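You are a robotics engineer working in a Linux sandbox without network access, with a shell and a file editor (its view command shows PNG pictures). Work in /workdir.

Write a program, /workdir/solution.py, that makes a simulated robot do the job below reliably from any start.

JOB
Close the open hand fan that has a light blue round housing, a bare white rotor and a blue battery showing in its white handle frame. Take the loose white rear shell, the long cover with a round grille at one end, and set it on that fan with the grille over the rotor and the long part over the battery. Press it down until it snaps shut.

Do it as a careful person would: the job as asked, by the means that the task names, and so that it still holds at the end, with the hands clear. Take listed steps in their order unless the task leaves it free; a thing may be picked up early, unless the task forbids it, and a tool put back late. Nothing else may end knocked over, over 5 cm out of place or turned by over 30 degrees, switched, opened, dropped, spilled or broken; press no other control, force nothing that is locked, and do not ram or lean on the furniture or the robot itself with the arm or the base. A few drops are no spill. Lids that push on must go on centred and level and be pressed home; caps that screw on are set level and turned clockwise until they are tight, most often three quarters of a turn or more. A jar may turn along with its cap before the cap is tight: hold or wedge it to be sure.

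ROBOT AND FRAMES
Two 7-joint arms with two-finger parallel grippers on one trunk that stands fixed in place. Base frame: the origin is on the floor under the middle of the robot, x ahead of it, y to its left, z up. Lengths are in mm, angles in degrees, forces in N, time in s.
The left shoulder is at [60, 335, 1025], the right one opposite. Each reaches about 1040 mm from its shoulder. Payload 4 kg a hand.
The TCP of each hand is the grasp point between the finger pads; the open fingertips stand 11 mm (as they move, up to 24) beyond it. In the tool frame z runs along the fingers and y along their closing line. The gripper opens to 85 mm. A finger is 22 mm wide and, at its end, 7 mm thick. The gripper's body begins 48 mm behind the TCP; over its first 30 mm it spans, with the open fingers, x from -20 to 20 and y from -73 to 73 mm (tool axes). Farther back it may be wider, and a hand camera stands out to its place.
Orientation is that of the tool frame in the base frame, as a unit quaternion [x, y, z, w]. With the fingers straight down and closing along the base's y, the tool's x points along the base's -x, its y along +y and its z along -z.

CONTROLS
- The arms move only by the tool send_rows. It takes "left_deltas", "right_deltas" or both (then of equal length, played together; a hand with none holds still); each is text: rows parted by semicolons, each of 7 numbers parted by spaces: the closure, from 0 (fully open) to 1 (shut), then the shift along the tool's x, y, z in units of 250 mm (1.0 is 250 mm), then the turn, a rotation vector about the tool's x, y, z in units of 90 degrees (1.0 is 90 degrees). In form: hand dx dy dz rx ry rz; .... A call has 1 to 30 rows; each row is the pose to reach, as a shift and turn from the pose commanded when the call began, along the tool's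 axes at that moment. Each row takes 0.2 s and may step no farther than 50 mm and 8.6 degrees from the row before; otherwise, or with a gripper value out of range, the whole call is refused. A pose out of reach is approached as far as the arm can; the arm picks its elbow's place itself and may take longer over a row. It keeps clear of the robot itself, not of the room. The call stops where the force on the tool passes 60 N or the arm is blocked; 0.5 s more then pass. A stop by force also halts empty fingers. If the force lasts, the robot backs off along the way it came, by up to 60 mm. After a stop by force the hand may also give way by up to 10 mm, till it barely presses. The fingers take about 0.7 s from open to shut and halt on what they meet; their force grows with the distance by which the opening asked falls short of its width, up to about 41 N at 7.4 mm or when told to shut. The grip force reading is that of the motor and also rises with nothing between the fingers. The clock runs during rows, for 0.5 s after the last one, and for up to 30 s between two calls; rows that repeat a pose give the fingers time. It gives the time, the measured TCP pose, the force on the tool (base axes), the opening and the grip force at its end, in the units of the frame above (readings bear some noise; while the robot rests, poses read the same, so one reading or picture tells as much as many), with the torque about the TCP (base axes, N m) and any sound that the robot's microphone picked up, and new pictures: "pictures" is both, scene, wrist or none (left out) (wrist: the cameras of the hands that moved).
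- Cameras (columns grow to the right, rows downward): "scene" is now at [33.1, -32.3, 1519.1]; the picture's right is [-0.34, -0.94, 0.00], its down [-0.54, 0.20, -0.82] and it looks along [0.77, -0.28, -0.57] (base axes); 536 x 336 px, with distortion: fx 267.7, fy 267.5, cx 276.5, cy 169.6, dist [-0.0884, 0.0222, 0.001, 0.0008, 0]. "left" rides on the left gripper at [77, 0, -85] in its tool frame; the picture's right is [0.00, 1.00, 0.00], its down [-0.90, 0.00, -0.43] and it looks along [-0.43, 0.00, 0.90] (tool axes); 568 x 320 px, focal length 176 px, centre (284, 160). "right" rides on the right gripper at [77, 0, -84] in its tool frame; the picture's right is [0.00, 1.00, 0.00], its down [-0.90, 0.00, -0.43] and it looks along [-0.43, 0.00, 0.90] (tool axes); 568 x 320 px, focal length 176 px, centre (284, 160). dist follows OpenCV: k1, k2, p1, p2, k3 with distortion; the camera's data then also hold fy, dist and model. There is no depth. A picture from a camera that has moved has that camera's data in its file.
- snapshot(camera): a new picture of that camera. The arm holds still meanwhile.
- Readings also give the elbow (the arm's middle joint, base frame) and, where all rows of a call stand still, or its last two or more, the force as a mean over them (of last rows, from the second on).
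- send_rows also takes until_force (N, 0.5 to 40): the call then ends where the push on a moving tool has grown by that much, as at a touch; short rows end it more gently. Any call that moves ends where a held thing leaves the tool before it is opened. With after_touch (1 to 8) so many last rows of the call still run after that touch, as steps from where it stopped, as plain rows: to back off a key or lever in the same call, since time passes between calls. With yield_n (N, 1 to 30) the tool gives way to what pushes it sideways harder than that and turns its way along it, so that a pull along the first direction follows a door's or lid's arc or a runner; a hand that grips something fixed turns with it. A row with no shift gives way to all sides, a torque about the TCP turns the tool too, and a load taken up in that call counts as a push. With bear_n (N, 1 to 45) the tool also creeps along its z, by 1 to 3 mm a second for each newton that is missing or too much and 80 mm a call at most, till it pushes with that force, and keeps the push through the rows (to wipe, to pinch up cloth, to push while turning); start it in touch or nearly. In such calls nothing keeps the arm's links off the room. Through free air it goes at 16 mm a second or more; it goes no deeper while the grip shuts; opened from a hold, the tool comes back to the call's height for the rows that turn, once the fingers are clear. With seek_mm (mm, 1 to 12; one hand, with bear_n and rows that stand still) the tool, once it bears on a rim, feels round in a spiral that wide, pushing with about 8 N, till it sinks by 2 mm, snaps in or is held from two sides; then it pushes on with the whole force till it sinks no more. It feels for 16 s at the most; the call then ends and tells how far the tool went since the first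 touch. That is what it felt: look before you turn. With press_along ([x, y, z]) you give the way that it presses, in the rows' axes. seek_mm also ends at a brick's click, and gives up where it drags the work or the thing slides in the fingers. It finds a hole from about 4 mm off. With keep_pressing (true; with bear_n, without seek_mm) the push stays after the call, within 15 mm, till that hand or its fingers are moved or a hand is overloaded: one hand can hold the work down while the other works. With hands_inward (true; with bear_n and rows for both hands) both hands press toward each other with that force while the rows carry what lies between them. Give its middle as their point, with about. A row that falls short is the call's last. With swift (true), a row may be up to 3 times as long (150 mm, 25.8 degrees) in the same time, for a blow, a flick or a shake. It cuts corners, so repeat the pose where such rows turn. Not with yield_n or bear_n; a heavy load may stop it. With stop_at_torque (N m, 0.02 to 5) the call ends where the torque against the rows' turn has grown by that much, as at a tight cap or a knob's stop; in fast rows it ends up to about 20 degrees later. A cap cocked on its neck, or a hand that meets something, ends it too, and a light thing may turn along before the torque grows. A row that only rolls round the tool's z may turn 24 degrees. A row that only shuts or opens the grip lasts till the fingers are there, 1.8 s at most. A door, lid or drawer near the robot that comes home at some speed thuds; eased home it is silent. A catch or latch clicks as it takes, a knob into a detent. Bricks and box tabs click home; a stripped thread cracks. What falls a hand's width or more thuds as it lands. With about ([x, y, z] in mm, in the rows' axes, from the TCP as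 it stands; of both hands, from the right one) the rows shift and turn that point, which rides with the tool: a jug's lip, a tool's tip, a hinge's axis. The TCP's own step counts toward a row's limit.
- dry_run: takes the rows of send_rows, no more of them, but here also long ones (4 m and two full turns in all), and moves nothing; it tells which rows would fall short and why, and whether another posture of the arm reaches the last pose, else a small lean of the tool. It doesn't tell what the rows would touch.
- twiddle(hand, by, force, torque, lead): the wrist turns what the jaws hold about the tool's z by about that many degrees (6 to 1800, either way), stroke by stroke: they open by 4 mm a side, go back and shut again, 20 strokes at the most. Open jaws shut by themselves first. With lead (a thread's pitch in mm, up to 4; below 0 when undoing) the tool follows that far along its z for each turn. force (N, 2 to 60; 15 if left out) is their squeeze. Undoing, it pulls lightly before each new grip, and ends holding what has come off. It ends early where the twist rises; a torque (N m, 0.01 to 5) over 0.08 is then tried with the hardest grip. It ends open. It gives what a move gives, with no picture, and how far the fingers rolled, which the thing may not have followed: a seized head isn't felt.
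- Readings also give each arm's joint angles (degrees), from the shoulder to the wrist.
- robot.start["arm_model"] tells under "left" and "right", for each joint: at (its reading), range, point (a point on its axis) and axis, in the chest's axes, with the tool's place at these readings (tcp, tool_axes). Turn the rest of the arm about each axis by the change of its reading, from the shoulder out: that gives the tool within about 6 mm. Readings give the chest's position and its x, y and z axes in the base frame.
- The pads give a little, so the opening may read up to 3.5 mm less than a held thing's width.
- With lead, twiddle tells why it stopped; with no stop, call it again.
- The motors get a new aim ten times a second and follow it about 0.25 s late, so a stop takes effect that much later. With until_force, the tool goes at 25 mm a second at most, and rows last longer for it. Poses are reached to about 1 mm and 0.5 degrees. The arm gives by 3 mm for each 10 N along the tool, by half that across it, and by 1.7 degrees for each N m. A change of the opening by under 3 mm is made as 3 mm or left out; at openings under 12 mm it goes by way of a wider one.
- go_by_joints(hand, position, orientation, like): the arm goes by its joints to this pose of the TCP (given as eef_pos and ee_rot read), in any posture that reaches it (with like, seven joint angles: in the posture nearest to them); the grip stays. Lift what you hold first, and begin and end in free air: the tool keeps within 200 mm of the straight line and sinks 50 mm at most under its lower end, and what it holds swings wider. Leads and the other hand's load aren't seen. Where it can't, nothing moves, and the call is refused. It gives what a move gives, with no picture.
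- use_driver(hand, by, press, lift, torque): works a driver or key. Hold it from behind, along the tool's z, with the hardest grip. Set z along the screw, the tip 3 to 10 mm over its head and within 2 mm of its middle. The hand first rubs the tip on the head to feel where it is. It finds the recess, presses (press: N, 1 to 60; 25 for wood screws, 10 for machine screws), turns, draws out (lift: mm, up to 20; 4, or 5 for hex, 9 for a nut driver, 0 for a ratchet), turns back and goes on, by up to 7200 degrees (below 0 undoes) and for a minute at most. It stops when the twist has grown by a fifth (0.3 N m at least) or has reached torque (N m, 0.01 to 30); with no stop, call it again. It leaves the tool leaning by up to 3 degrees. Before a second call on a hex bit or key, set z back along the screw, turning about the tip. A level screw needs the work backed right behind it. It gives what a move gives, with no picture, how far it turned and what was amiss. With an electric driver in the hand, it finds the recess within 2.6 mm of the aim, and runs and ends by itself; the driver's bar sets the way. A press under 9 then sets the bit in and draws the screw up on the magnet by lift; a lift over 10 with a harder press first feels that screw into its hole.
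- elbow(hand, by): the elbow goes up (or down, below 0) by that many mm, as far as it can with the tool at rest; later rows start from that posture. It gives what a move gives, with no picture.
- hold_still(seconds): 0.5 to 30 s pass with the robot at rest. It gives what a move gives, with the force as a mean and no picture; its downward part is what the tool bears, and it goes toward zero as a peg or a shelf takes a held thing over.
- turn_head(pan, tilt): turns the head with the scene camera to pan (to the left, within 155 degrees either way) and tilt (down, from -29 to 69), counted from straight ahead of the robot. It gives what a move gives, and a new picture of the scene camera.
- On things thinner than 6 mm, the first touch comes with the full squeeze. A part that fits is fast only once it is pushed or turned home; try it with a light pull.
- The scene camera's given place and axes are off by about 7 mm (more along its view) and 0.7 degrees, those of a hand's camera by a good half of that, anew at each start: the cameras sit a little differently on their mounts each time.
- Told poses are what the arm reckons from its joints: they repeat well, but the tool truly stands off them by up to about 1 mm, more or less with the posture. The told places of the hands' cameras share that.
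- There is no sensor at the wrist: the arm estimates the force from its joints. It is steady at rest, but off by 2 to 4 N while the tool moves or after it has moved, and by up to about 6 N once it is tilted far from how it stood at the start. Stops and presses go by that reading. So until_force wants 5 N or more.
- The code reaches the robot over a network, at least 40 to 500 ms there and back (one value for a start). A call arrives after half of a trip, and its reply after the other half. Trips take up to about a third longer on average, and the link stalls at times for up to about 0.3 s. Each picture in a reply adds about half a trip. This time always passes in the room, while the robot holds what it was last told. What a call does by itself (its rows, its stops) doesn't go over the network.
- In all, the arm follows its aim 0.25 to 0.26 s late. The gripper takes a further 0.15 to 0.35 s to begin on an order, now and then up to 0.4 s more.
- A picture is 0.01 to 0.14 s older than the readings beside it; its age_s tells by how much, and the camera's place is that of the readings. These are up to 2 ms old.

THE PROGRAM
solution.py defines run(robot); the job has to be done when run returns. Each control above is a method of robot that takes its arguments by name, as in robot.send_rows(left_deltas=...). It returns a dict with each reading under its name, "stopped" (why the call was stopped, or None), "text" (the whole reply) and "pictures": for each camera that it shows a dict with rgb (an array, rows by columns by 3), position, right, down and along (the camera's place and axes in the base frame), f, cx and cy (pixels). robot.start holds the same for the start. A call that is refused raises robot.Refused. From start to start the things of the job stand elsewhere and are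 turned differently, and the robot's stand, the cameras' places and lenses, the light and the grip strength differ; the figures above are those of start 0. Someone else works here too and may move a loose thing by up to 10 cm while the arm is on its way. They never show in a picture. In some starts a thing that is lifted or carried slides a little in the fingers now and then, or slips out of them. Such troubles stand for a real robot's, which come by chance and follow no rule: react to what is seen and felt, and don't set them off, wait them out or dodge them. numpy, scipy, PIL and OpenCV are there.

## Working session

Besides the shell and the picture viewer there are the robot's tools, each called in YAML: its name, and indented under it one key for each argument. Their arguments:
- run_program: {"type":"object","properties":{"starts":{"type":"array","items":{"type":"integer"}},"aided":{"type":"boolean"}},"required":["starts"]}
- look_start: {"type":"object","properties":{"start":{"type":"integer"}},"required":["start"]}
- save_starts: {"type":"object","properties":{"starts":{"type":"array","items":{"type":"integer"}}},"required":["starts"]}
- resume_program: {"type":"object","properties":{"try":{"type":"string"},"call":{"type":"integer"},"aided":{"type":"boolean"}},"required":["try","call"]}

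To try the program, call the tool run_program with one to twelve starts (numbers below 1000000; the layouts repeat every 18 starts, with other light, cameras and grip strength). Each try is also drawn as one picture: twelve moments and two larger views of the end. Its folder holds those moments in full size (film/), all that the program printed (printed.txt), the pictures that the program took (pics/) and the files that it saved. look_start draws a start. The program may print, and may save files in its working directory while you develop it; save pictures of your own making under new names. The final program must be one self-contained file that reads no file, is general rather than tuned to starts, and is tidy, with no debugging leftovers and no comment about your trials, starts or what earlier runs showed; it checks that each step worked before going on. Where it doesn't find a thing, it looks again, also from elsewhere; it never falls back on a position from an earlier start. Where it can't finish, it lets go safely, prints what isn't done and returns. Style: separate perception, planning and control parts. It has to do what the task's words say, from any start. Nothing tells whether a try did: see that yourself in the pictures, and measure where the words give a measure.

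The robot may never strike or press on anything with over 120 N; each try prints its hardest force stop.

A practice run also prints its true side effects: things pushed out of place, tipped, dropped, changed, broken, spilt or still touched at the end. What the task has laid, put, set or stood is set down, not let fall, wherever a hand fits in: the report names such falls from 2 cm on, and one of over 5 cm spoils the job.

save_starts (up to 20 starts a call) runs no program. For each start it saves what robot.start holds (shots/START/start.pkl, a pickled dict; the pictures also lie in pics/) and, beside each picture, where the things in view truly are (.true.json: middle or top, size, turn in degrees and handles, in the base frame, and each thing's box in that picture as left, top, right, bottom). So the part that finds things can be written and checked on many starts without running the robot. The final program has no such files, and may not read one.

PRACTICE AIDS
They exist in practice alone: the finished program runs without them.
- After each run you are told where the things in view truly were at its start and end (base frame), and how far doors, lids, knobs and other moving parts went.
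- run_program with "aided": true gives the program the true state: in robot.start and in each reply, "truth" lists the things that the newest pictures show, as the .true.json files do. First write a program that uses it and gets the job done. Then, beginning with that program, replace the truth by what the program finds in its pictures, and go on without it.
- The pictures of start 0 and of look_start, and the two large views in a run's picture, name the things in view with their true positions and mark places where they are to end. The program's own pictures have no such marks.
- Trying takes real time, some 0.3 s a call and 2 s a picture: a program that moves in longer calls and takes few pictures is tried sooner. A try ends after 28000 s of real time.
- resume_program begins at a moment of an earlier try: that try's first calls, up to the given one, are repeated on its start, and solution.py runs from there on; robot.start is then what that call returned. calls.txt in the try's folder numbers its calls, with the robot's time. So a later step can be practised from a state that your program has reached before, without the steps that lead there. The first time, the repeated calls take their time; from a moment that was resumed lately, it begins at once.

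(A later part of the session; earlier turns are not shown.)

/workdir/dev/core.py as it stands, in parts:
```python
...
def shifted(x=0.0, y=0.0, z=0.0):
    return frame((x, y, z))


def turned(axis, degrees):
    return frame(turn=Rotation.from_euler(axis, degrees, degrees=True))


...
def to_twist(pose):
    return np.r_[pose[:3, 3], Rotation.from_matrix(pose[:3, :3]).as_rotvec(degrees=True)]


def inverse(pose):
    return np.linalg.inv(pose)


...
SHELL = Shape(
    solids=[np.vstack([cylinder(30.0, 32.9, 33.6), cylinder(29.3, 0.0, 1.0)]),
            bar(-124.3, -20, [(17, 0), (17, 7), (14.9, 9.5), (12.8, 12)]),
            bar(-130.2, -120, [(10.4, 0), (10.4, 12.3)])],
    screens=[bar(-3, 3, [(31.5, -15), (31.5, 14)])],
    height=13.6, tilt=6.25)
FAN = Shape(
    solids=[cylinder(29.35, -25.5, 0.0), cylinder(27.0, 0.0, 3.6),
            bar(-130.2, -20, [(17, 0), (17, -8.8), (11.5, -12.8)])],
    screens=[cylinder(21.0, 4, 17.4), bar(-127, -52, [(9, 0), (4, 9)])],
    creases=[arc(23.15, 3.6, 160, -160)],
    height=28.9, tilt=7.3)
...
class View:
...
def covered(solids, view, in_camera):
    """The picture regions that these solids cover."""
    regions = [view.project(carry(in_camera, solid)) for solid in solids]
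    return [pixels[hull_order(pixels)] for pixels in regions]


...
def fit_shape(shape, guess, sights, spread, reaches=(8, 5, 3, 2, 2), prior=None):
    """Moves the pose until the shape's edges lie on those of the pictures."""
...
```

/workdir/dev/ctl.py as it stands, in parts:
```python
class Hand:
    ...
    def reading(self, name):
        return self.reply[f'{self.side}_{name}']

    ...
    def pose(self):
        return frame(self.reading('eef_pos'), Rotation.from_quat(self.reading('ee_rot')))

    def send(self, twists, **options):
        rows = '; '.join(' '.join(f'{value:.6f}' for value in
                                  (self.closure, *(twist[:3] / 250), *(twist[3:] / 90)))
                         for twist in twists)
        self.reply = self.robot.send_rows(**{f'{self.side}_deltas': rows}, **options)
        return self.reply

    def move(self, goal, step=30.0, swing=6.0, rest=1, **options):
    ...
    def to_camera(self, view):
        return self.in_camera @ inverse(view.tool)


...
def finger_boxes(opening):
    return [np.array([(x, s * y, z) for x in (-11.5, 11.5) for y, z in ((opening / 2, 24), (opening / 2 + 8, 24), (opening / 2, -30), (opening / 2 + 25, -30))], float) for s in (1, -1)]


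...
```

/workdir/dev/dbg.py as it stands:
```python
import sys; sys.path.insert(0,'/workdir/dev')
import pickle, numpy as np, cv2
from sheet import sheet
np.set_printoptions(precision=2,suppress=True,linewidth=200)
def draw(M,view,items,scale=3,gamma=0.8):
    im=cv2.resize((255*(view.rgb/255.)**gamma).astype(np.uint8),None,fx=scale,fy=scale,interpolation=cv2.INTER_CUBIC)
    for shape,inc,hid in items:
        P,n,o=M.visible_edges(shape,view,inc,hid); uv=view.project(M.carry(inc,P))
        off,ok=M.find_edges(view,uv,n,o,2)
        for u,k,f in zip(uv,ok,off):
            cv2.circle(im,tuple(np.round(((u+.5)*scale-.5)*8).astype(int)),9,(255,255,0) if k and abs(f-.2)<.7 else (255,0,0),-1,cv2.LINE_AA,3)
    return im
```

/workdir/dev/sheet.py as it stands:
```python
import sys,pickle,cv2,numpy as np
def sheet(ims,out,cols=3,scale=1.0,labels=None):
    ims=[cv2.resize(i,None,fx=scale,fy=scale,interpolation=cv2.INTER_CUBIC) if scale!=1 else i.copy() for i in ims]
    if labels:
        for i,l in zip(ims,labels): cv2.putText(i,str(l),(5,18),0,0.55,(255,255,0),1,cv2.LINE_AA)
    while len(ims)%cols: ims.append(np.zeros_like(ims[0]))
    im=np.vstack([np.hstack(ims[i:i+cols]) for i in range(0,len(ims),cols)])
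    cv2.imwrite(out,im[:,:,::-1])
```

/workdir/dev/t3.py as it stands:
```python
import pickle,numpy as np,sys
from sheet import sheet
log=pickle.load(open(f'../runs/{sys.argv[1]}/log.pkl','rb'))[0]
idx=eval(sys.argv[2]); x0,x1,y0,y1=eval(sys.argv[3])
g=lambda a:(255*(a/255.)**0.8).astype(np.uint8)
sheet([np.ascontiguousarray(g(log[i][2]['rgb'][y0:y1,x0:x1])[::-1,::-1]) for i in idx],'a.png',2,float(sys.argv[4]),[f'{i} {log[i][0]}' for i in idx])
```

resume_program:
  try: "008_start2"
  call: 33

```text
start 2: the program ran to its end; ended at 88 s after 53 calls; force stops 0; side effects: shell is still touched; picture: runs/012_start2/film.png
truly, at the start (base frame, mm): handle frame middle [786.0, -72.0, 781.0], turned -88.0 degrees; battery cell middle [751.0, -73.0, 777.0], turned -88.0 degrees; packed fan box middle [810.0, -255.0, 799.0], turned -90.0 degrees; rear shell middle [733.0, 120.0, 779.0], turned -90.0 degrees; fan rotor middle [836.0, -70.0, 796.0], turned to 0.0 degrees (shut 0.0, open 360.0); box lid middle [810.0, -411.0, 881.0], turned to 100.0 degrees (shut 0.0, open 170.0); open hand fan middle [838.0, -70.0, 776.0], turned -88.0 degrees; empty fan box middle [810.0, -365.0, 799.0], turned -90.0 degrees; driver lever middle [831.0, 303.0, 802.0], turned to -0.0 degrees (shut 0.0, open 7.0); electric screwdriver middle [822.0, 300.0, 778.0], turned -71.0 degrees
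truly, at the end (base frame, mm): handle frame middle [781.0, -73.0, 781.0], turned -89.0 degrees; rear shell middle [779.0, -72.0, 825.0], turned -89.0 degrees; fan rotor middle [831.0, -72.0, 796.0], turned to -0.0 degrees (shut 0.0, open 360.0); motor lead middle [797.0, -75.0, 787.0]; motor plug middle [788.0, -66.0, 784.0], turned -89.0 degrees; fan button middle [796.0, -90.0, 780.0], slid to -0.0 (shut 0.0, open 1.0); open hand fan middle [833.0, -72.0, 776.0], turned -89.0 degrees; battery cell middle [746.0, -74.0, 777.0], turned -89.0 degrees; charger switch middle [969.0, -112.0, 787.0], turned to -0.0 degrees (shut 0.0, open 20.0); packed fan box middle [810.0, -255.0, 799.0], turned -90.0 degrees; cell charger middle [995.0, -90.0, 780.0], turned -90.0 degrees; rubber stamp middle [970.0, -235.0, 798.0], turned -90.0 degrees; cell charger cord middle [1066.0, -50.0, 769.0]; direction slide middle [772.0, 283.0, 799.0], slid to 0.0 (shut 0.0, open 6.0); cell charger plug middle [1112.0, -10.0, 830.0], turned -90.0 degrees; empty fan box middle [810.0, -365.0, 799.0], turned -90.0 degrees
truly, parts that move: fan rotor turns from 0 (shut) to 360 (open) degrees: 0 at the start, 0 to 0 on the way, -0 at the end; box lid turns from 0 (shut) to 170 (open) degrees: 100 at the start, 100 to 100 on the way, 100 at the end; driver lever turns from 0 (shut) to 7 (open) degrees: -0 at the start, -0 to -0 on the way, -0 at the end; fan button slides from 0 (shut) to 1 (open) mm: -0 at the start, -0 to -0 on the way, -0 at the end; charger switch turns from 0 (shut) to 20 (open) degrees: -0 at the start, -0 to -0 on the way, -0 at the end; direction slide slides from 0 (shut) to 6 (open) mm: 0 at the start, 0 to 0 on the way, 0 at the end; third left small parts cabinet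 drawer slides from 0 (shut) to 125 (open) mm: 0 at the start, 0 to 0 on the way, 0 at the end; bottom left small parts cabinet drawer slides from 0 (shut) to 125 (open) mm: 0 at the start, 0 to 0 on the way, 0 at the end
 0.23 -0.41 -0.06] [-1.26, -1.65, 6.9] 59.6 None []
7 [ 1.49  0.9   0.22  0.15 -0.55 -0.09] [-1.45, -1.31, 8.58] 59.6 None []
8 [ 2.63  1.17  0.08  0.58 -0.44 -0.01] [-1.54, -0.48, 10.13] 59.6 None []
9 [ 2.97  1.16 -0.04  0.63 -0.53 -0.13] [-1.3, 0.08, 11.31] 59.6 None []
10 [ 3.5   1.22 -0.89  0.77 -0.65 -0.09] [-0.32, 0.55, 12.1] 59.6 None []
11 [ 4.27  1.31 -1.48  0.8  -0.75 -0.1 ] [-0.32, -0.1, 14.36] 59.6 None []
12 [ 4.74  1.45 -2.02  0.96 -0.82 -0.2 ] [-0.56, -0.01, 15.65] 59.6 None []
13 [ 5.6   1.68 -3.04  1.07 -0.8  -0.18] [0.62, -0.47, 16.76] 59.6 None []
14 [ 6.41  1.44 -3.8   1.02 -1.07 -0.19] [0.82, -1.42, 17.17] 59.6 None []
15 [ 6.88  1.54 -4.35  1.05 -1.18 -0.2 ] [-0.14, -2.32, 18.6] 59.6 None []
t: 77.4
left_eef_pos: [745.0, 9.9, 875.0]
left_ee_rot: [0.39, 0.669, -0.317, 0.548]
left_contact_force: [2.2, 2.8, -2.8]
left_mean force: [2.16, 2.73, -2.71]
left_moment: [-0.4, -0.28, -0.3]
left_opening: 85.2
left_grip_force: 0.0
left_joint angles: [-22.6, 81.4, -57.3, 84.0, 91.2, -20.1, 167.1]
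left_elbow: [440.0, 496.7, 1092.9]
right_eef_pos: [831.8, -74.9, 810.2]
right_ee_rot: [-0.267, 0.907, 0.063, 0.32]
right_contact_force: [0.0, -2.4, 18.7]
right_mean force: [-0.14, -2.32, 18.6]
right_moment: [0.36, 0.17, 0.28]
right_opening: 59.6
right_grip_force: 26.2
right_joint angles: [-0.2, 66.4, -37.3, 62.9, 53.3, 25.2, 164.4]
right_elbow: [444.1, -338.0, 1197.1]
right joints allow a turn about the tool's z of: [360.0, -20.0]
chest position: [-0.6, 0.0, 1024.8]
chest axes: [[1.0, 0.0, 0.0005], [0.0, 1.0, 0.0], [-0.0005, 0.0, 1.0]]
head pan, tilt: [8.3, 51.1]
['stopped', 'text', 't', 'left_eef_pos', 'left_ee_rot', 'left_contact_force', 'left_mean force', 'left_moment', 'left_opening', 'left_grip_force', 'left_joint angles', 'left_elbow', 'right_eef_pos', 'right_ee_rot', 'right_contact_force', 'right_mean force', 'right_moment', 'right_opening', 'right_grip_force', 'right_joint angles', 'right_elbow', "right joints allow a turn about the tool's z of", 'chest position', 'chest axes', 'head pan, tilt', 'pictures']
up [ 6.47  1.45 -3.9   0.83 -1.23 -0.24] [3.73, -1.86, 11.61] 59.6 None []
up [ 3.38  0.83 -1.89  0.56 -0.7  -0.13] [3.07, -1.19, 3.65] 59.6 None []
up [-0.3   0.46  0.9   0.16 -0.17 -0.07] [1.09, -1.42, 0.01] 59.6 None []
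up [-0.64  0.41  8.82  0.27 -0.14 -0.05] [-1.14, -1.3, -1.61] 59.6 None []
up [-0.35  0.79 17.36  0.27 -0.14 -0.05] [-0.32, -2.52, -0.52] 59.6 None []
up [-0.78  0.59 25.2   0.27 -0.14 -0.05] [0.88, -2.15, 0.14] 59.6 None []
```

```bash
cd /workdir && tail -32 runs/012_start2/calls.txt | tr '\n' ';'; head -30 runs/012_start2/printed.txt; cat > dev/exp8.py <<'E'

def run(robot):
    log0,fan,held,hc,oc=pickle.load(open('/workdir/runs/008_start2/log.pkl','rb'))
    H=Hand(robot,'right'); O=Hand(robot,'left'); H.in_camera=hc; O.in_camera=oc
    H.closure=1.0
    H.reply=O.reply=robot.hold_still(seconds=0.5)
    log=[]
    def look(tag,h=H):
        r=robot.snapshot(camera=h.side); log.append((tag,h.side,r['pictures'][h.side],h.pose,h.reading('opening'))); return View(r['pictures'][h.side],h.pose)
    def st(tag): print(tag,to_twist(inverse(fan)@H.pose@held),H.reading('contact_force'),H.reading('opening'),H.reply['stopped'],[l for l in H.reply['text'].split('\n') if not l.startswith(('left','right','chest','head','t:'))])
    st('start')
    for k in range(14):
        H.send([np.r_[inverse(H.pose)[:3,:3]@[0,0,-2.5],0,0,0]]*3); st(k)
        if k%2: look('obs',O)
        if H.reading('contact_force')[2]>42: break
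    for k in range(8):
        H.send([np.r_[inverse(H.pose)[:3,:3]@[0,0,9],0,0,0]]*3); st('up'); look('obs',O)
    pickle.dump((log,fan,held,H.in_camera,O.in_camera),open('log.pkl','wb'))
E
cat dev/core.py dev/ctl.py dev/exp8.py > solution.py
```

```text
55 62.7 s send_rows;56 64.0 s send_rows;57 64.3 s snapshot;58 64.6 s snapshot;59 66.1 s send_rows;60 67.4 s send_rows;61 67.6 s snapshot;62 67.9 s snapshot;63 69.4 s send_rows;64 70.7 s send_rows;65 70.9 s snapshot;66 71.3 s snapshot;67 72.7 s send_rows;68 74.0 s send_rows;69 74.2 s snapshot;70 74.6 s snapshot;71 76.0 s send_rows;72 77.4 s send_rows;73 77.6 s snapshot;74 77.9 s snapshot;75 79.4 s send_rows;76 79.6 s snapshot;77 81.0 s send_rows;78 81.3 s snapshot;79 82.7 s send_rows;80 82.9 s snapshot;81 84.4 s send_rows;82 84.6 s snapshot;83 86.0 s send_rows;84 86.3 s snapshot;85 87.7 s send_rows;86 87.9 s snapshot;0.2 [ 0.11 -0.55 14.91 -0.03  0.04  0.01] [-0.76, -1.14, -0.56] 59.6 None []
0.2 [-0.48  0.37 14.89 -0.03  0.04  0.01] [-1.06, -1.53, 0.31] 59.6 None []
0.2 [-0.58  0.47 12.68 -0.03  0.04  0.01] [0.21, -1.71, 1.37] 59.6 None []
0.2 [ 0.56 -0.36 11.61 -0.03  0.04  0.01] [0.05, -1.77, -0.2] 59.6 None []
0.2 [ 0.13  0.66  9.76 -0.03  0.04  0.01] [-0.52, -1.65, -0.32] 59.6 None []
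0.2 [-0.75  0.65  8.48  0.1  -0.45  0.03] [0.82, -1.79, -0.77] 59.6 None []
0 [-0.96  0.46  6.99  0.1  -0.45  0.03] [0.62, -2.43, -0.33] 59.6 None []
1 [-0.25  0.44  4.87  0.1  -0.45  0.03] [0.14, -0.68, -0.35] 59.6 None []
2 [-0.2   0.35  3.48  0.12 -0.55  0.02] [1.57, -1.23, -0.44] 59.6 None []
3 [-0.07  0.39  1.22  0.21 -0.42  0.05] [0.39, -1.07, 1.0] 59.6 None []
4 [-0.08  0.29  1.12  0.21 -0.42  0.05] [0.18, -1.1, 2.94] 59.6 None []
5 [ 0.04  0.33  0.98  0.29 -0.29  0.08] [-0.39, -1.35, 4.92] 59.6 None []
6 [ 0.78  0.46  0.7   0.23 -0.41 -0.06] [-1.26, -1.65, 6.9] 59.6 None []
7 [ 1.49  0.9   0.22  0.15 -0.55 -0.09] [-1.45, -1.31, 8.58] 59.6 None []
8 [ 2.63  1.17  0.08  0.58 -0.44 -0.01] [-1.54, -0.48, 10.13] 59.6 None []
9 [ 2.97  1.16 -0.04  0.63 -0.53 -0.13] [-1.3, 0.08, 11.31] 59.6 None []
10 [ 3.5   1.22 -0.89  0.77 -0.65 -0.09] [-0.32, 0.55, 12.1] 59.6 None []
11 [ 4.27  1.31 -1.48  0.8  -0.75 -0.1 ] [-0.32, -0.1, 14.36] 59.6 None []
12 [ 4.74  1.45 -2.02  0.96 -0.82 -0.2 ] [-0.56, -0.01, 15.65] 59.6 None []
13 [ 5.6   1.68 -3.04  1.07 -0.8  -0.18] [0.62, -0.47, 16.76] 59.6 None []
14 [ 6.41  1.44 -3.8   1.02 -1.07 -0.19] [0.82, -1.42, 17.17] 59.6 None []
15 [ 6.88  1.54 -4.35  1.05 -1.18 -0.2 ] [-0.14, -2.32, 18.6] 59.6 None []
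t: 77.4
left_eef_pos: [745.0, 9.9, 875.0]
left_ee_rot: [0.39, 0.669, -0.317, 0.548]
left_contact_force: [2.2, 2.8, -2.8]
left_mean force: [2.16, 2.73, -2.71]
left_moment: [-0.4, -0.28, -0.3]
left_opening: 85.2
left_grip_force: 0.0
```

resume_program:
  try: "012_start2"
  call: 74

```text
start 2: the program ran to its end; ended at 114 s after 38 calls; force stops 0; side effects: housing was pushed out of place; housing is still touched; shell is still touched; picture: runs/013_start2/film.png
truly, at the start (base frame, mm): handle frame middle [786.0, -72.0, 781.0], turned -88.0 degrees; battery cell middle [751.0, -73.0, 777.0], turned -88.0 degrees; packed fan box middle [810.0, -255.0, 799.0], turned -90.0 degrees; rear shell middle [733.0, 120.0, 779.0], turned -90.0 degrees; fan rotor middle [836.0, -70.0, 796.0], turned to 0.0 degrees (shut 0.0, open 360.0); box lid middle [810.0, -411.0, 881.0], turned to 100.0 degrees (shut 0.0, open 170.0); open hand fan middle [838.0, -70.0, 776.0], turned -88.0 degrees; empty fan box middle [810.0, -365.0, 799.0], turned -90.0 degrees; driver lever middle [831.0, 303.0, 802.0], turned to -0.0 degrees (shut 0.0, open 7.0); electric screwdriver middle [822.0, 300.0, 778.0], turned -71.0 degrees
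truly, at the end (base frame, mm): handle frame middle [792.0, -73.0, 852.0], turned -84.0 degrees; rear shell middle [793.0, -73.0, 864.0], turned -85.0 degrees; open hand fan middle [843.0, -68.0, 842.0], turned -84.0 degrees; fan button middle [808.0, -89.0, 850.0], slid to -0.0 (shut 0.0, open 1.0); charger switch middle [969.0, -112.0, 787.0], turned to -0.0 degrees (shut 0.0, open 20.0); cell charger middle [995.0, -90.0, 780.0], turned -90.0 degrees; packed fan box middle [810.0, -255.0, 799.0], turned -90.0 degrees; rubber stamp middle [970.0, -235.0, 798.0], turned -90.0 degrees; cell charger cord middle [1066.0, -50.0, 769.0]; cell charger plug middle [1112.0, -10.0, 830.0], turned -90.0 degrees; third left small parts cabinet drawer middle [1075.0, -235.0, 862.0], slid to 0.0 (shut 0.0, open 125.0); second left small parts cabinet drawer middle [1075.0, -235.0, 935.0], slid to 0.0 (shut 0.0, open 125.0); bottom left small parts cabinet drawer middle [1075.0, -235.0, 789.0], slid to 0.0 (shut 0.0, open 125.0); empty fan box middle [810.0, -365.0, 799.0], turned -90.0 degrees; air speed tester middle [1054.0, 142.0, 778.0], turned -90.0 degrees; electric screwdriver middle [822.0, 300.0, 778.0], turned -71.0 degrees
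truly, parts that move: fan rotor turns from 0 (shut) to 360 (open) degrees: 0 at the start, -1.3 to 0 on the way, -1.3 at the end; box lid turns from 0 (shut) to 170 (open) degrees: 100 at the start, 100 to 100 on the way, 100 at the end; driver lever turns from 0 (shut) to 7 (open) degrees: -0 at the start, -0 to -0 on the way, -0 at the end; fan button slides from 0 (shut) to 1 (open) mm: -0 at the start, -0 to -0 on the way, -0 at the end; charger switch turns from 0 (shut) to 20 (open) degrees: -0 at the start, -0 to -0 on the way, -0 at the end; direction slide slides from 0 (shut) to 6 (open) mm: 0 at the start, 0 to 0 on the way, 0 at the end; third left small parts cabinet drawer slides from 0 (shut) to 125 (open) mm: 0 at the start, 0 to 0 on the way, 0 at the end; bottom left small parts cabinet drawer slides from 0 (shut) to 125 (open) mm: 0 at the start, 0 to 0 on the way, 0 at the end
start [ 6.52  1.62 -4.36  1.19 -1.29 -0.16] [0.5, -2.2, 18.6] 59.6 None []
0 [ 7.11  1.97 -4.88  1.59 -1.41 -0.23] [-0.4, -1.8, 19.3] 59.6 None ['heard: snap']
1 [ 7.46  2.04 -5.17  1.77 -1.63 -0.2 ] [-1.7, -2.8, 22.2] 59.6 None []
2 [ 7.79  2.02 -5.72  1.79 -1.62 -0.31] [-0.9, -2.4, 24.1] 59.6 None []
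3 [ 7.07  1.88 -9.9   1.64 -1.51 -0.35] [-1.1, -1.1, 22.5] 59.6 None []
4 [  6.65   2.75 -12.96   1.75  -1.48  -0.33] [-1.4, -0.9, 21.9] 59.2 None []
5 [  6.78   2.71 -13.04   1.9   -1.59  -0.29] [-1.9, -0.6, 24.4] 59.2 None []
6 [  7.12   2.7  -13.49   1.9   -1.59  -0.29] [-2.5, -1.0, 26.0] 59.2 None []
7 [  7.29   2.72 -13.67   1.95  -1.8   -0.31] [-2.0, -0.6, 27.8] 59.2 None []
8 [  7.63   2.93 -14.59   1.99  -1.95  -0.29] [-2.9, -0.9, 29.2] 59.6 None []
9 [  7.79   3.11 -16.33   2.    -1.9   -0.43] [-1.2, 0.1, 30.1] 59.6 None []
10 [  7.53   3.87 -21.78   1.86  -1.83  -0.44] [0.8, 0.0, 26.6] 59.2 None []
11 [  7.42   3.79 -21.86   1.85  -1.87  -0.3 ] [1.0, -0.1, 28.5] 59.2 None []
12 [  7.53   3.68 -21.77   1.85  -1.87  -0.3 ] [-2.5, -2.7, 2.8] 59.6 stopped in row 3 (right hand): the arm was blocked (hand on something outside); the commanded pose is now the measured one ['stops so far: 1', 'stopped in row 3 (right hand): the arm was blocked (hand on something outside); the commanded pose is now the measured one']
13 [  7.73   3.71 -21.65   1.88  -2.08  -0.21] [-1.2, -2.7, 3.8] 59.6 None ['stops so far: 1']
up [  8.3    3.23 -16.89   1.79  -2.11  -0.34] [-0.2, -3.1, -2.6] 59.6 None ['stops so far: 1']
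up [10.05  3.76 -8.04  1.79 -2.11 -0.34] [-0.4, -1.5, -2.1] 59.2 None ['stops so far: 1']
up [11.45  3.81  1.36  1.79 -2.11 -0.34] [0.1, -1.8, -1.4] 59.2 None ['stops so far: 1']
up [12.25  3.47 10.83  1.79 -2.11 -0.34] [0.3, -2.1, -0.9] 59.2 None ['stops so far: 1']
up [13.41  3.63 19.16  1.79 -2.11 -0.34] [-0.6, -1.9, -1.9] 59.2 None ['stops so far: 1']
up [15.12  3.06 28.71  1.79 -2.11 -0.34] [0.5, -1.7, -3.3] 59.2 None ['stops so far: 1']
up [16.33  3.32 37.33  1.79 -2.11 -0.34] [0.6, -0.9, -2.5] 59.2 None ['stops so far: 1']
up [17.75  3.06 46.21  1.79 -2.11 -0.34] [-0.7, -1.3, -1.8] 59.2 None ['stops so far: 1']
```

```bash
cd /workdir/dev && cat > t4.py <<'E'
from dbg import *
import types,sys
M=types.ModuleType('M'); sys.modules['M']=M
exec(open('core.py').read()+open('ctl.py').read(),M.__dict__)
log,fan,held,hc,oc=pickle.load(open('../runs/008_start2/log.pkl','rb'))
ims=[]
for i in (3,4,13,15):
    l=log[i]; v=M.View(l[2],l[3]); print(l[0],l[1])
    tc=hc@M.inverse(v.tool)
    hid=M.covered(M.finger_boxes(l[4]),v,hc)
    if l[4]<70: hid+=M.covered(M.SHELL.solids,v,hc@held)
    ims.append(draw(M,v,[(M.FAN,tc@fan,hid)],4)[0:800,800:1700])
sheet(ims,'a.png',2)
E
python t4.py
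```

```text
fan high right
fan low right
obs left
obs left
```

View /workdir/dev/a.png

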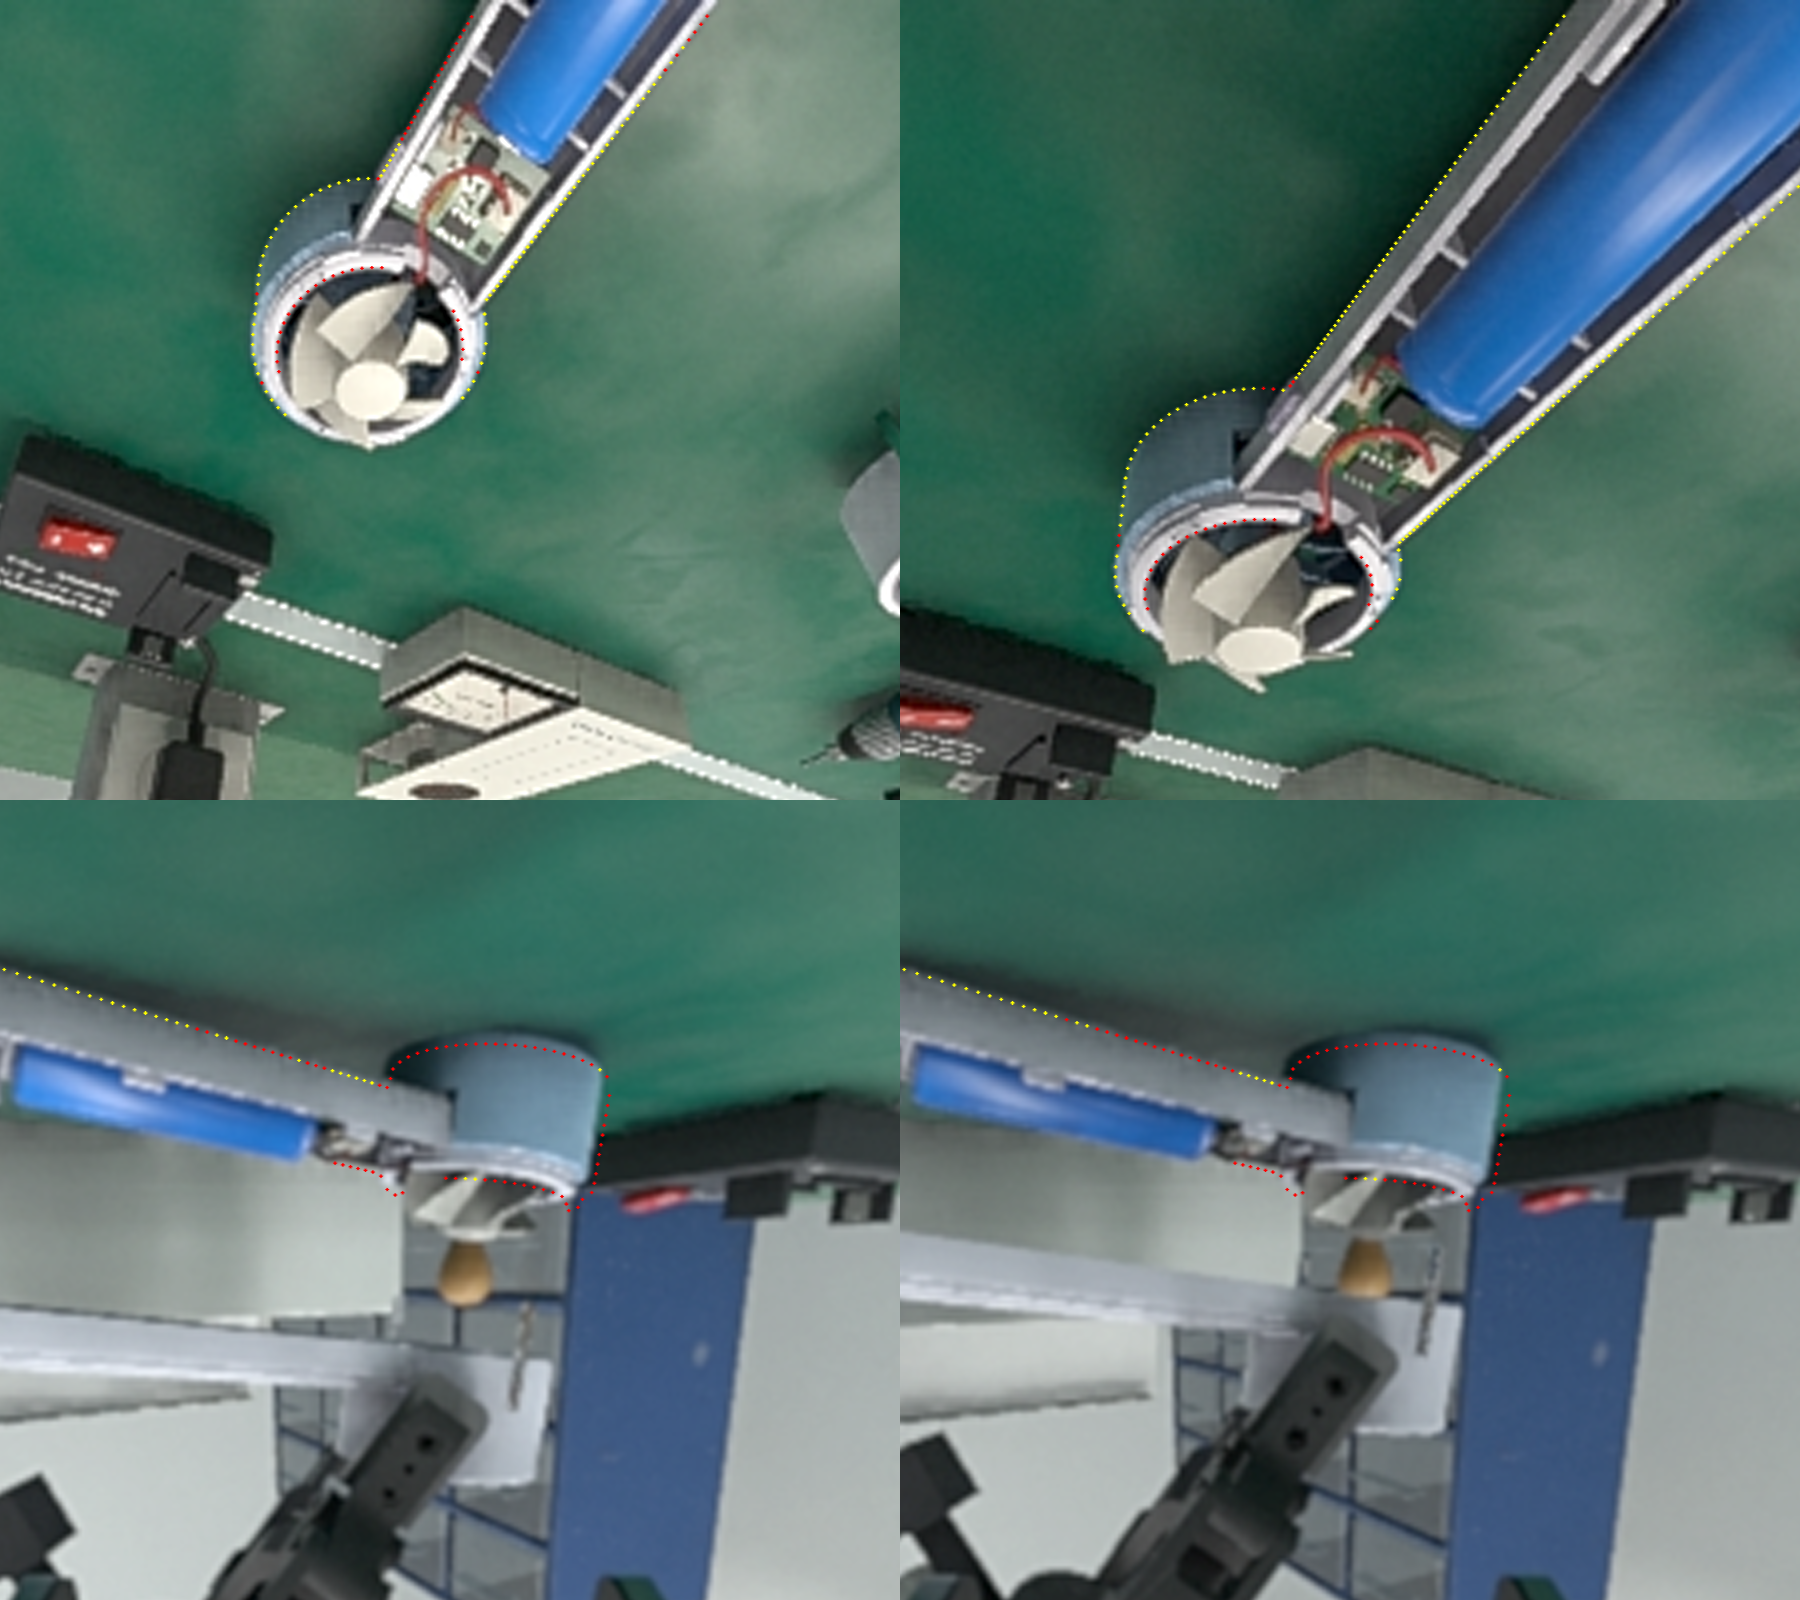

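```bash
cd /workdir && cat > dev/exp9.py <<'E'
TRIALS=[(0,0,0),(0,1.2,0),(0,-1.2,0),(1.2,0,0),(-1.2,0,0),(0,0,.7),(0,0,-.7),(0,2,0),(0,-2,0),(2.2,0,0),(-2.2,0,0)]
def run(robot):
    log0,fan,held,hc,oc=pickle.load(open('/workdir/runs/008_start2/log.pkl','rb'))
    H=Hand(robot,'right'); O=Hand(robot,'left'); H.in_camera=hc; O.in_camera=oc
    H.closure=1.0
    H.reply=O.reply=robot.hold_still(seconds=0.5)
    O.move(shifted(-40,60,15)@O.pose)
    log=[]
    def look(tag,h=H):
        r=robot.snapshot(camera=h.side); log.append((tag,h.side,r['pictures'][h.side],h.pose,h.reading('opening'))); return View(r['pictures'][h.side],h.pose)
    def st(): return f"{to_twist(inverse(fan)@H.pose@held)[:3]} F{H.reading('contact_force')[2]:.1f} {H.reply['stopped'] or ''} {H.reply.get('heard','')}"
    for dx,dy,dyaw in TRIALS:
        vs=[]
        for z in (42,30):
            H.move(fan@shifted(0,0,z)@inverse(held),step=10); vs.append(look('hover'))
        f=fit_shape(SHELL,held,[(vs[0],hc,covered(finger_boxes(58),vs[0],hc))],(.5,.5,.5,1,1,1),(3,2,2)); d1=to_twist(inverse(held)@f.pose); held=f.pose
        f=fit_shape(FAN,fan,[(v,H.to_camera(v),covered(finger_boxes(58),v,hc)+covered(SHELL.solids,v,hc@held)) for v in vs],(3,3,.2,.1,.1,2),(5,3,2,2)); 
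        print('held',d1,'fan moved',to_twist(inverse(fan)@f.pose),round(f.support,2),f.count,f.sigma[:2]); fan=f.pose
        aim=fan@shifted(dx,dy)@turned('z',dyaw)
        H.move(aim@shifted(z=17)@inverse(held),step=6,rest=2); cmd=H.pose
        def play(offs,**kw):
            nonlocal cmd
            poses=[aim@shifted(*o)@inverse(held) for o in offs]
            H.send([to_twist(inverse(cmd)@p) for p in poses],**kw); cmd=poses[-1]
        n=26; play([(0,1.5*np.sin(k*np.pi/2),15.5-7*k/n) for k in range(n)]+[(0,0,8.5)]*2)
        a=st(); look('obs',O)
        n=24; play([(0.8*np.cos(k*np.pi/2),0.8*np.sin(k*np.pi/2),8.5-14*k/n) for k in range(n)]+[(0,0,-5.5)]*2)
        b=st(); look('obs',O)
        print((dx,dy,dyaw),a,'|',b)
        play([(0,0,z) for z in (-2,2,6,10,14,18,22,22)])
    pickle.dump((log,fan,held,H.in_camera,O.in_camera),open('log.pkl','wb'))
E
cat dev/core.py dev/ctl.py dev/exp9.py > solution.py
```

```text
(no output)
```

resume_program:
  try: "008_start2"
  call: 33

```text
start 2: the program ran to its end; ended at 269 s after 112 calls; force stops 0; side effects: housing was pushed out of place; shell is still touched; picture: runs/014_start2/film.png
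truly, at the start (base frame, mm): handle frame middle [786.0, -72.0, 781.0], turned -88.0 degrees; battery cell middle [751.0, -73.0, 777.0], turned -88.0 degrees; packed fan box middle [810.0, -255.0, 799.0], turned -90.0 degrees; rear shell middle [733.0, 120.0, 779.0], turned -90.0 degrees; fan rotor middle [836.0, -70.0, 796.0], turned to 0.0 degrees (shut 0.0, open 360.0); box lid middle [810.0, -411.0, 881.0], turned to 100.0 degrees (shut 0.0, open 170.0); open hand fan middle [838.0, -70.0, 776.0], turned -88.0 degrees; empty fan box middle [810.0, -365.0, 799.0], turned -90.0 degrees; driver lever middle [831.0, 303.0, 802.0], turned to -0.0 degrees (shut 0.0, open 7.0); electric screwdriver middle [822.0, 300.0, 778.0], turned -71.0 degrees
truly, at the end (base frame, mm): handle frame middle [790.0, -55.0, 781.0], turned -121.0 degrees; rear shell middle [779.0, -64.0, 819.0], turned -106.0 degrees; fan rotor middle [833.0, -80.0, 796.0], turned to -1.8 degrees (shut 0.0, open 360.0); motor lead middle [803.0, -64.0, 787.0]; fan button middle [794.0, -77.0, 780.0], slid to -0.0 (shut 0.0, open 1.0); motor plug middle [800.0, -52.0, 784.0], turned -121.0 degrees; open hand fan middle [836.0, -81.0, 776.0], turned -121.0 degrees; battery cell middle [761.0, -37.0, 777.0], turned -120.0 degrees; charger switch middle [969.0, -112.0, 787.0], turned to -0.0 degrees (shut 0.0, open 20.0); packed fan box middle [810.0, -255.0, 799.0], turned -90.0 degrees; cell charger middle [995.0, -90.0, 780.0], turned -90.0 degrees; rubber stamp middle [970.0, -235.0, 798.0], turned -90.0 degrees; cell charger cord middle [1066.0, -50.0, 769.0]; driver lever middle [831.0, 303.0, 802.0], turned to -0.0 degrees (shut 0.0, open 7.0); electric screwdriver middle [822.0, 300.0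, 778.0], turned -71.0 degrees; empty fan box middle [810.0, -365.0, 799.0], turned -90.0 degrees
truly, parts that move: fan rotor turns from 0 (shut) to 360 (open) degrees: 0 at the start, -1.8 to 0.2 on the way, -1.8 at the end; box lid turns from 0 (shut) to 170 (open) degrees: 100 at the start, 100 to 100 on the way, 100 at the end; driver lever turns from 0 (shut) to 7 (open) degrees: -0 at the start, -0 to -0 on the way, -0 at the end; fan button slides from 0 (shut) to 1 (open) mm: -0 at the start, -0 to -0 on the way, -0 at the end; charger switch turns from 0 (shut) to 20 (open) degrees: -0 at the start, -0 to -0 on the way, -0 at the end; direction slide slides from 0 (shut) to 6 (open) mm: 0 at the start, 0 to 0 on the way, 0 at the end; third left small parts cabinet drawer slides from 0 (shut) to 125 (open) mm: 0 at the start, 0 to 0 on the way, 0 at the end
held [ 0.04 -0.51 -0.28  0.92 -0.35 -0.76] fan moved [ 0.07  0.16 -0.03 -0.01 -0.01  0.01] 0.8 188 [0.24 0.17]
(0, 0, 0) [ 0.09 -0.03  7.87] F-0.5   | [1.51 0.15 0.11] F5.3  
held [-0.02 -0.03 -0.07  0.17 -0.19 -0.47] fan moved [-0.68  0.18 -0.13 -0.01 -0.05  0.16] 0.82 214 [0.22 0.16]
(0, 1.2, 0) [-0.3   1.92  9.11] F-1.3   | [0.88 1.95 0.36] F6.0  
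held [ 0.09 -0.42  0.11  0.18  0.6   0.87] fan moved [ 0.24  2.12  0.09 -0.01  0.02  0.82] 0.8 186 [0.24 0.18]
(0, -1.2, 0) [ 0.37 -1.37  8.53] F-0.5   | [ 1.63 -0.66  0.41] F6.6  
held [-0.03  0.28 -0.05 -0.16 -0.44 -0.87] fan moved [ 0.25 -0.17 -0.03 -0.04 -0.05 -0.32] 0.82 219 [0.24 0.15]
(1.2, 0, 0) [ 1.65  0.05 12.2 ] F4.6   | [ 6.9  -0.27  6.42] F10.9  
held [-0.11  0.03 -0.58 -0.92  1.78 -0.3 ] fan moved [-0.4  -0.08 -0.06 -0.03 -0.04  1.04] 0.84 273 [0.24 0.12]
(-1.2, 0, 0) [ 0.52  0.07 10.58] F4.0   | [2.89 2.84 8.34] F15.2  
held [-0.04  0.63  0.52 -0.67  0.56  0.53] fan moved [-0.2  -3.97  0.02 -0.03  0.01 -8.39] 0.81 233 [0.21 0.13]
(0, 0, 0.7) [0.13 0.56 7.77] F0.1   | [2.33 1.25 2.7 ] F9.7  
held [ 0.07 -0.09  0.2  -1.34  1.43 -1.7 ] fan moved [ 1.37 -1.32 -0.03 -0.04 -0.01 -1.89] 0.81 321 [0.23 0.13]
(0, 0, -0.7) [1.33 0.42 9.65] F0.5   | [4.11 2.14 7.66] F16.1  
held [ 0.11 -0.71  0.11  0.09  1.76  1.53] fan moved [-1.68 -3.85 -0.09  0.01  0.   -5.4 ] 0.2 76 [0.25 0.16]
(0, 2, 0) [ 0.69  2.66 11.59] F4.1   | [4.55 4.25 8.38] F13.4  
held [ 0.  0. -0. -0. -0. -0.] fan moved [ 0.27  0.72 -0.05 -0.01 -0.   -0.31] 0.2 72 [0.24 0.17]
(0, -2, 0) [ 2.17 -0.66 14.65] F6.7   | [2.19 3.73 6.29] F13.0  
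held [0.06 0.07 1.26 0.21 0.44 1.56] fan moved [ 2.82  0.64 -0.04 -0.01 -0.    0.42] 0.21 71 [0.26 0.17]
(2.2, 0, 0) [2.89 0.29 8.79] F-1.6   | [4.77 1.04 2.27] F8.2  
held [ 0.  0.  0.  0.  0. -0.] fan moved [ 0.03 -1.97 -0.08 -0.    0.   -1.84] 0.22 79 [0.26 0.16]
(-2.2, 0, 0) [-1.76  1.07 10.43] F2.3   | [1.86 3.08 8.85] F11.8
```

```bash
cd /workdir/dev && python t3.py 014_start2 "[14,15,18,19,22,23,26,27]" "(190,370,45,140)" 4.6
```

```text
(no output)
```

View /workdir/dev/a.png

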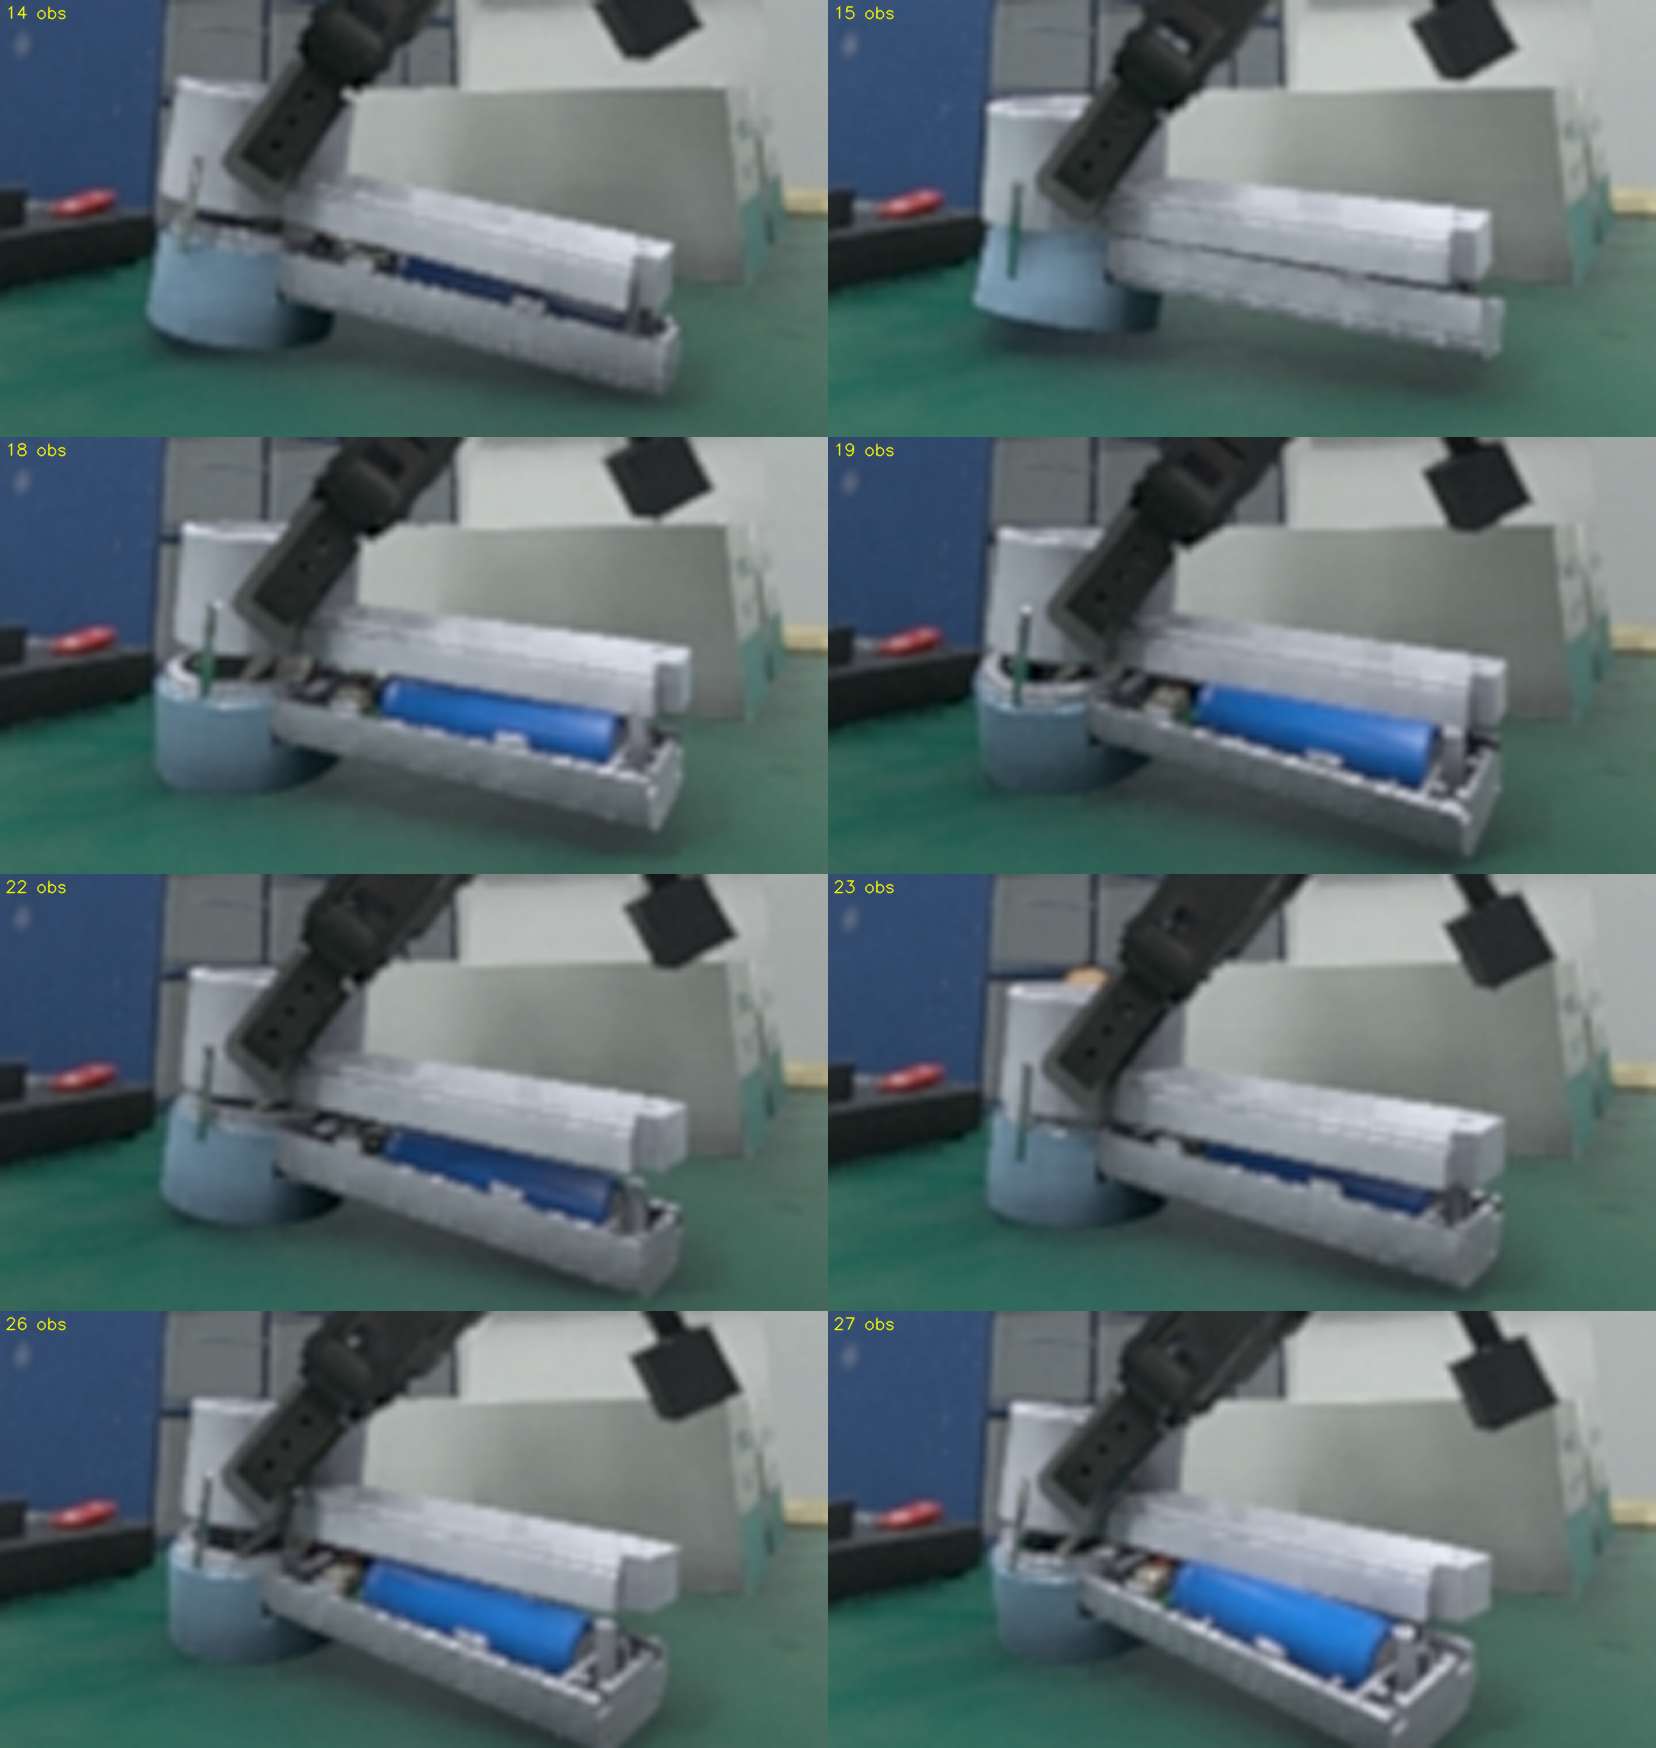

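```bash
cd /workdir && cat > dev/exp9.py <<'E'
TRIALS=[(0,0,0),(0,1.2,0),(0,-1.2,0),(1.2,0,0),(-1.2,0,0),(0,0,.7),(0,0,-.7),(0,2,0),(0,-1.8,0),(2.2,0,0),(-2.2,0,0)]
def run(robot):
    log0,fan,held,hc,oc=pickle.load(open('/workdir/runs/008_start2/log.pkl','rb'))
    H=Hand(robot,'right'); O=Hand(robot,'left'); H.in_camera=hc; O.in_camera=oc
    H.closure=1.0
    H.reply=O.reply=robot.hold_still(seconds=0.5)
    O.move(shifted(-40,60,15)@O.pose)
    log=[]
    def look(tag,h=H):
        r=robot.snapshot(camera=h.side); log.append((tag,h.side,r['pictures'][h.side],h.pose,h.reading('opening'))); return View(r['pictures'][h.side],h.pose)
    def st(): return f"{to_twist(inverse(fan)@H.pose@held)[:3]} F{H.reading('contact_force')[2]:.1f} {H.reply['stopped'] or ''} {H.reply.get('heard','')}"
    for dx,dy,dyaw in TRIALS:
        vs=[]
        for z in (42,30):
            H.move(fan@shifted(0,0,z)@inverse(held),step=10); vs.append(look('hover'))
        f=fit_shape(SHELL,held,[(vs[0],hc,covered(finger_boxes(58),vs[0],hc))],(.5,.5,.5,1,1,1),(3,2,2)); d1=to_twist(inverse(held)@f.pose); held=f.pose
        sg=[(v,H.to_camera(v),covered(finger_boxes(58),v,hc)+covered(SHELL.solids,v,hc@held)) for v in vs]
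        f=max([fit_shape(FAN,fan@shifted(-30)@turned('z',a)@shifted(30),sg,(3,3,.2,.1,.1,3),(5,3,2,2),prior=fan) for a in (0,-5,5)],key=lambda f:f.support)
        print('   held',d1,'fan moved',to_twist(inverse(fan)@f.pose)[[0,1,5]],round(f.support,2),f.count); fan=f.pose
        aim=fan@shifted(dx,dy)@turned('z',dyaw)
        def tip(y,z,r): return shifted(0,29.6+y,z)@turned('x',-r)@shifted(0,-29.6,13.2)
        def between(keys,counts):
            return [a+(b-a)*k/n for a,b,n in zip(np.array(keys[:-1],float),np.array(keys[1:],float),counts) for k in range(1,n+1)]
        H.move(aim@tip(2,5,4)@inverse(held),step=6,rest=2); cmd=H.pose
        def play(offs,**kw):
            nonlocal cmd
            poses=[aim@o@inverse(held) for o in offs]
            H.send([to_twist(inverse(cmd)@p) for p in poses],**kw); cmd=poses[-1]
        play([tip(*k) for k in between([(2,5,4),(2,-2,4),(2,-2,4),(-1.2,-2,4),(-1.2,-2,4),(-1.8,-2.3,-.5),(-1.8,-4.5,0),(0,-5.5,0),(0,-5.5,0)],(4,1,5,1,8,3,3,1))])
        a=st(); look('obs',O); b=''
        if H.reading('contact_force')[2]<2.5:
            n=12; play([shifted(0,0,7.7-13*k/n) for k in range(n)]+[shifted(0,0,-5.3)]*2)
            b=st()
        look('obs',O)
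        print((dx,dy,dyaw),a,'|',b)
        play([shifted(0,0,z) for z in (2,6,10,14,18,22,22)])
    pickle.dump((log,fan,held,H.in_camera,O.in_camera),open('log.pkl','wb'))
E
cat dev/core.py dev/ctl.py dev/exp9.py > solution.py
```

```text
(no output)
```

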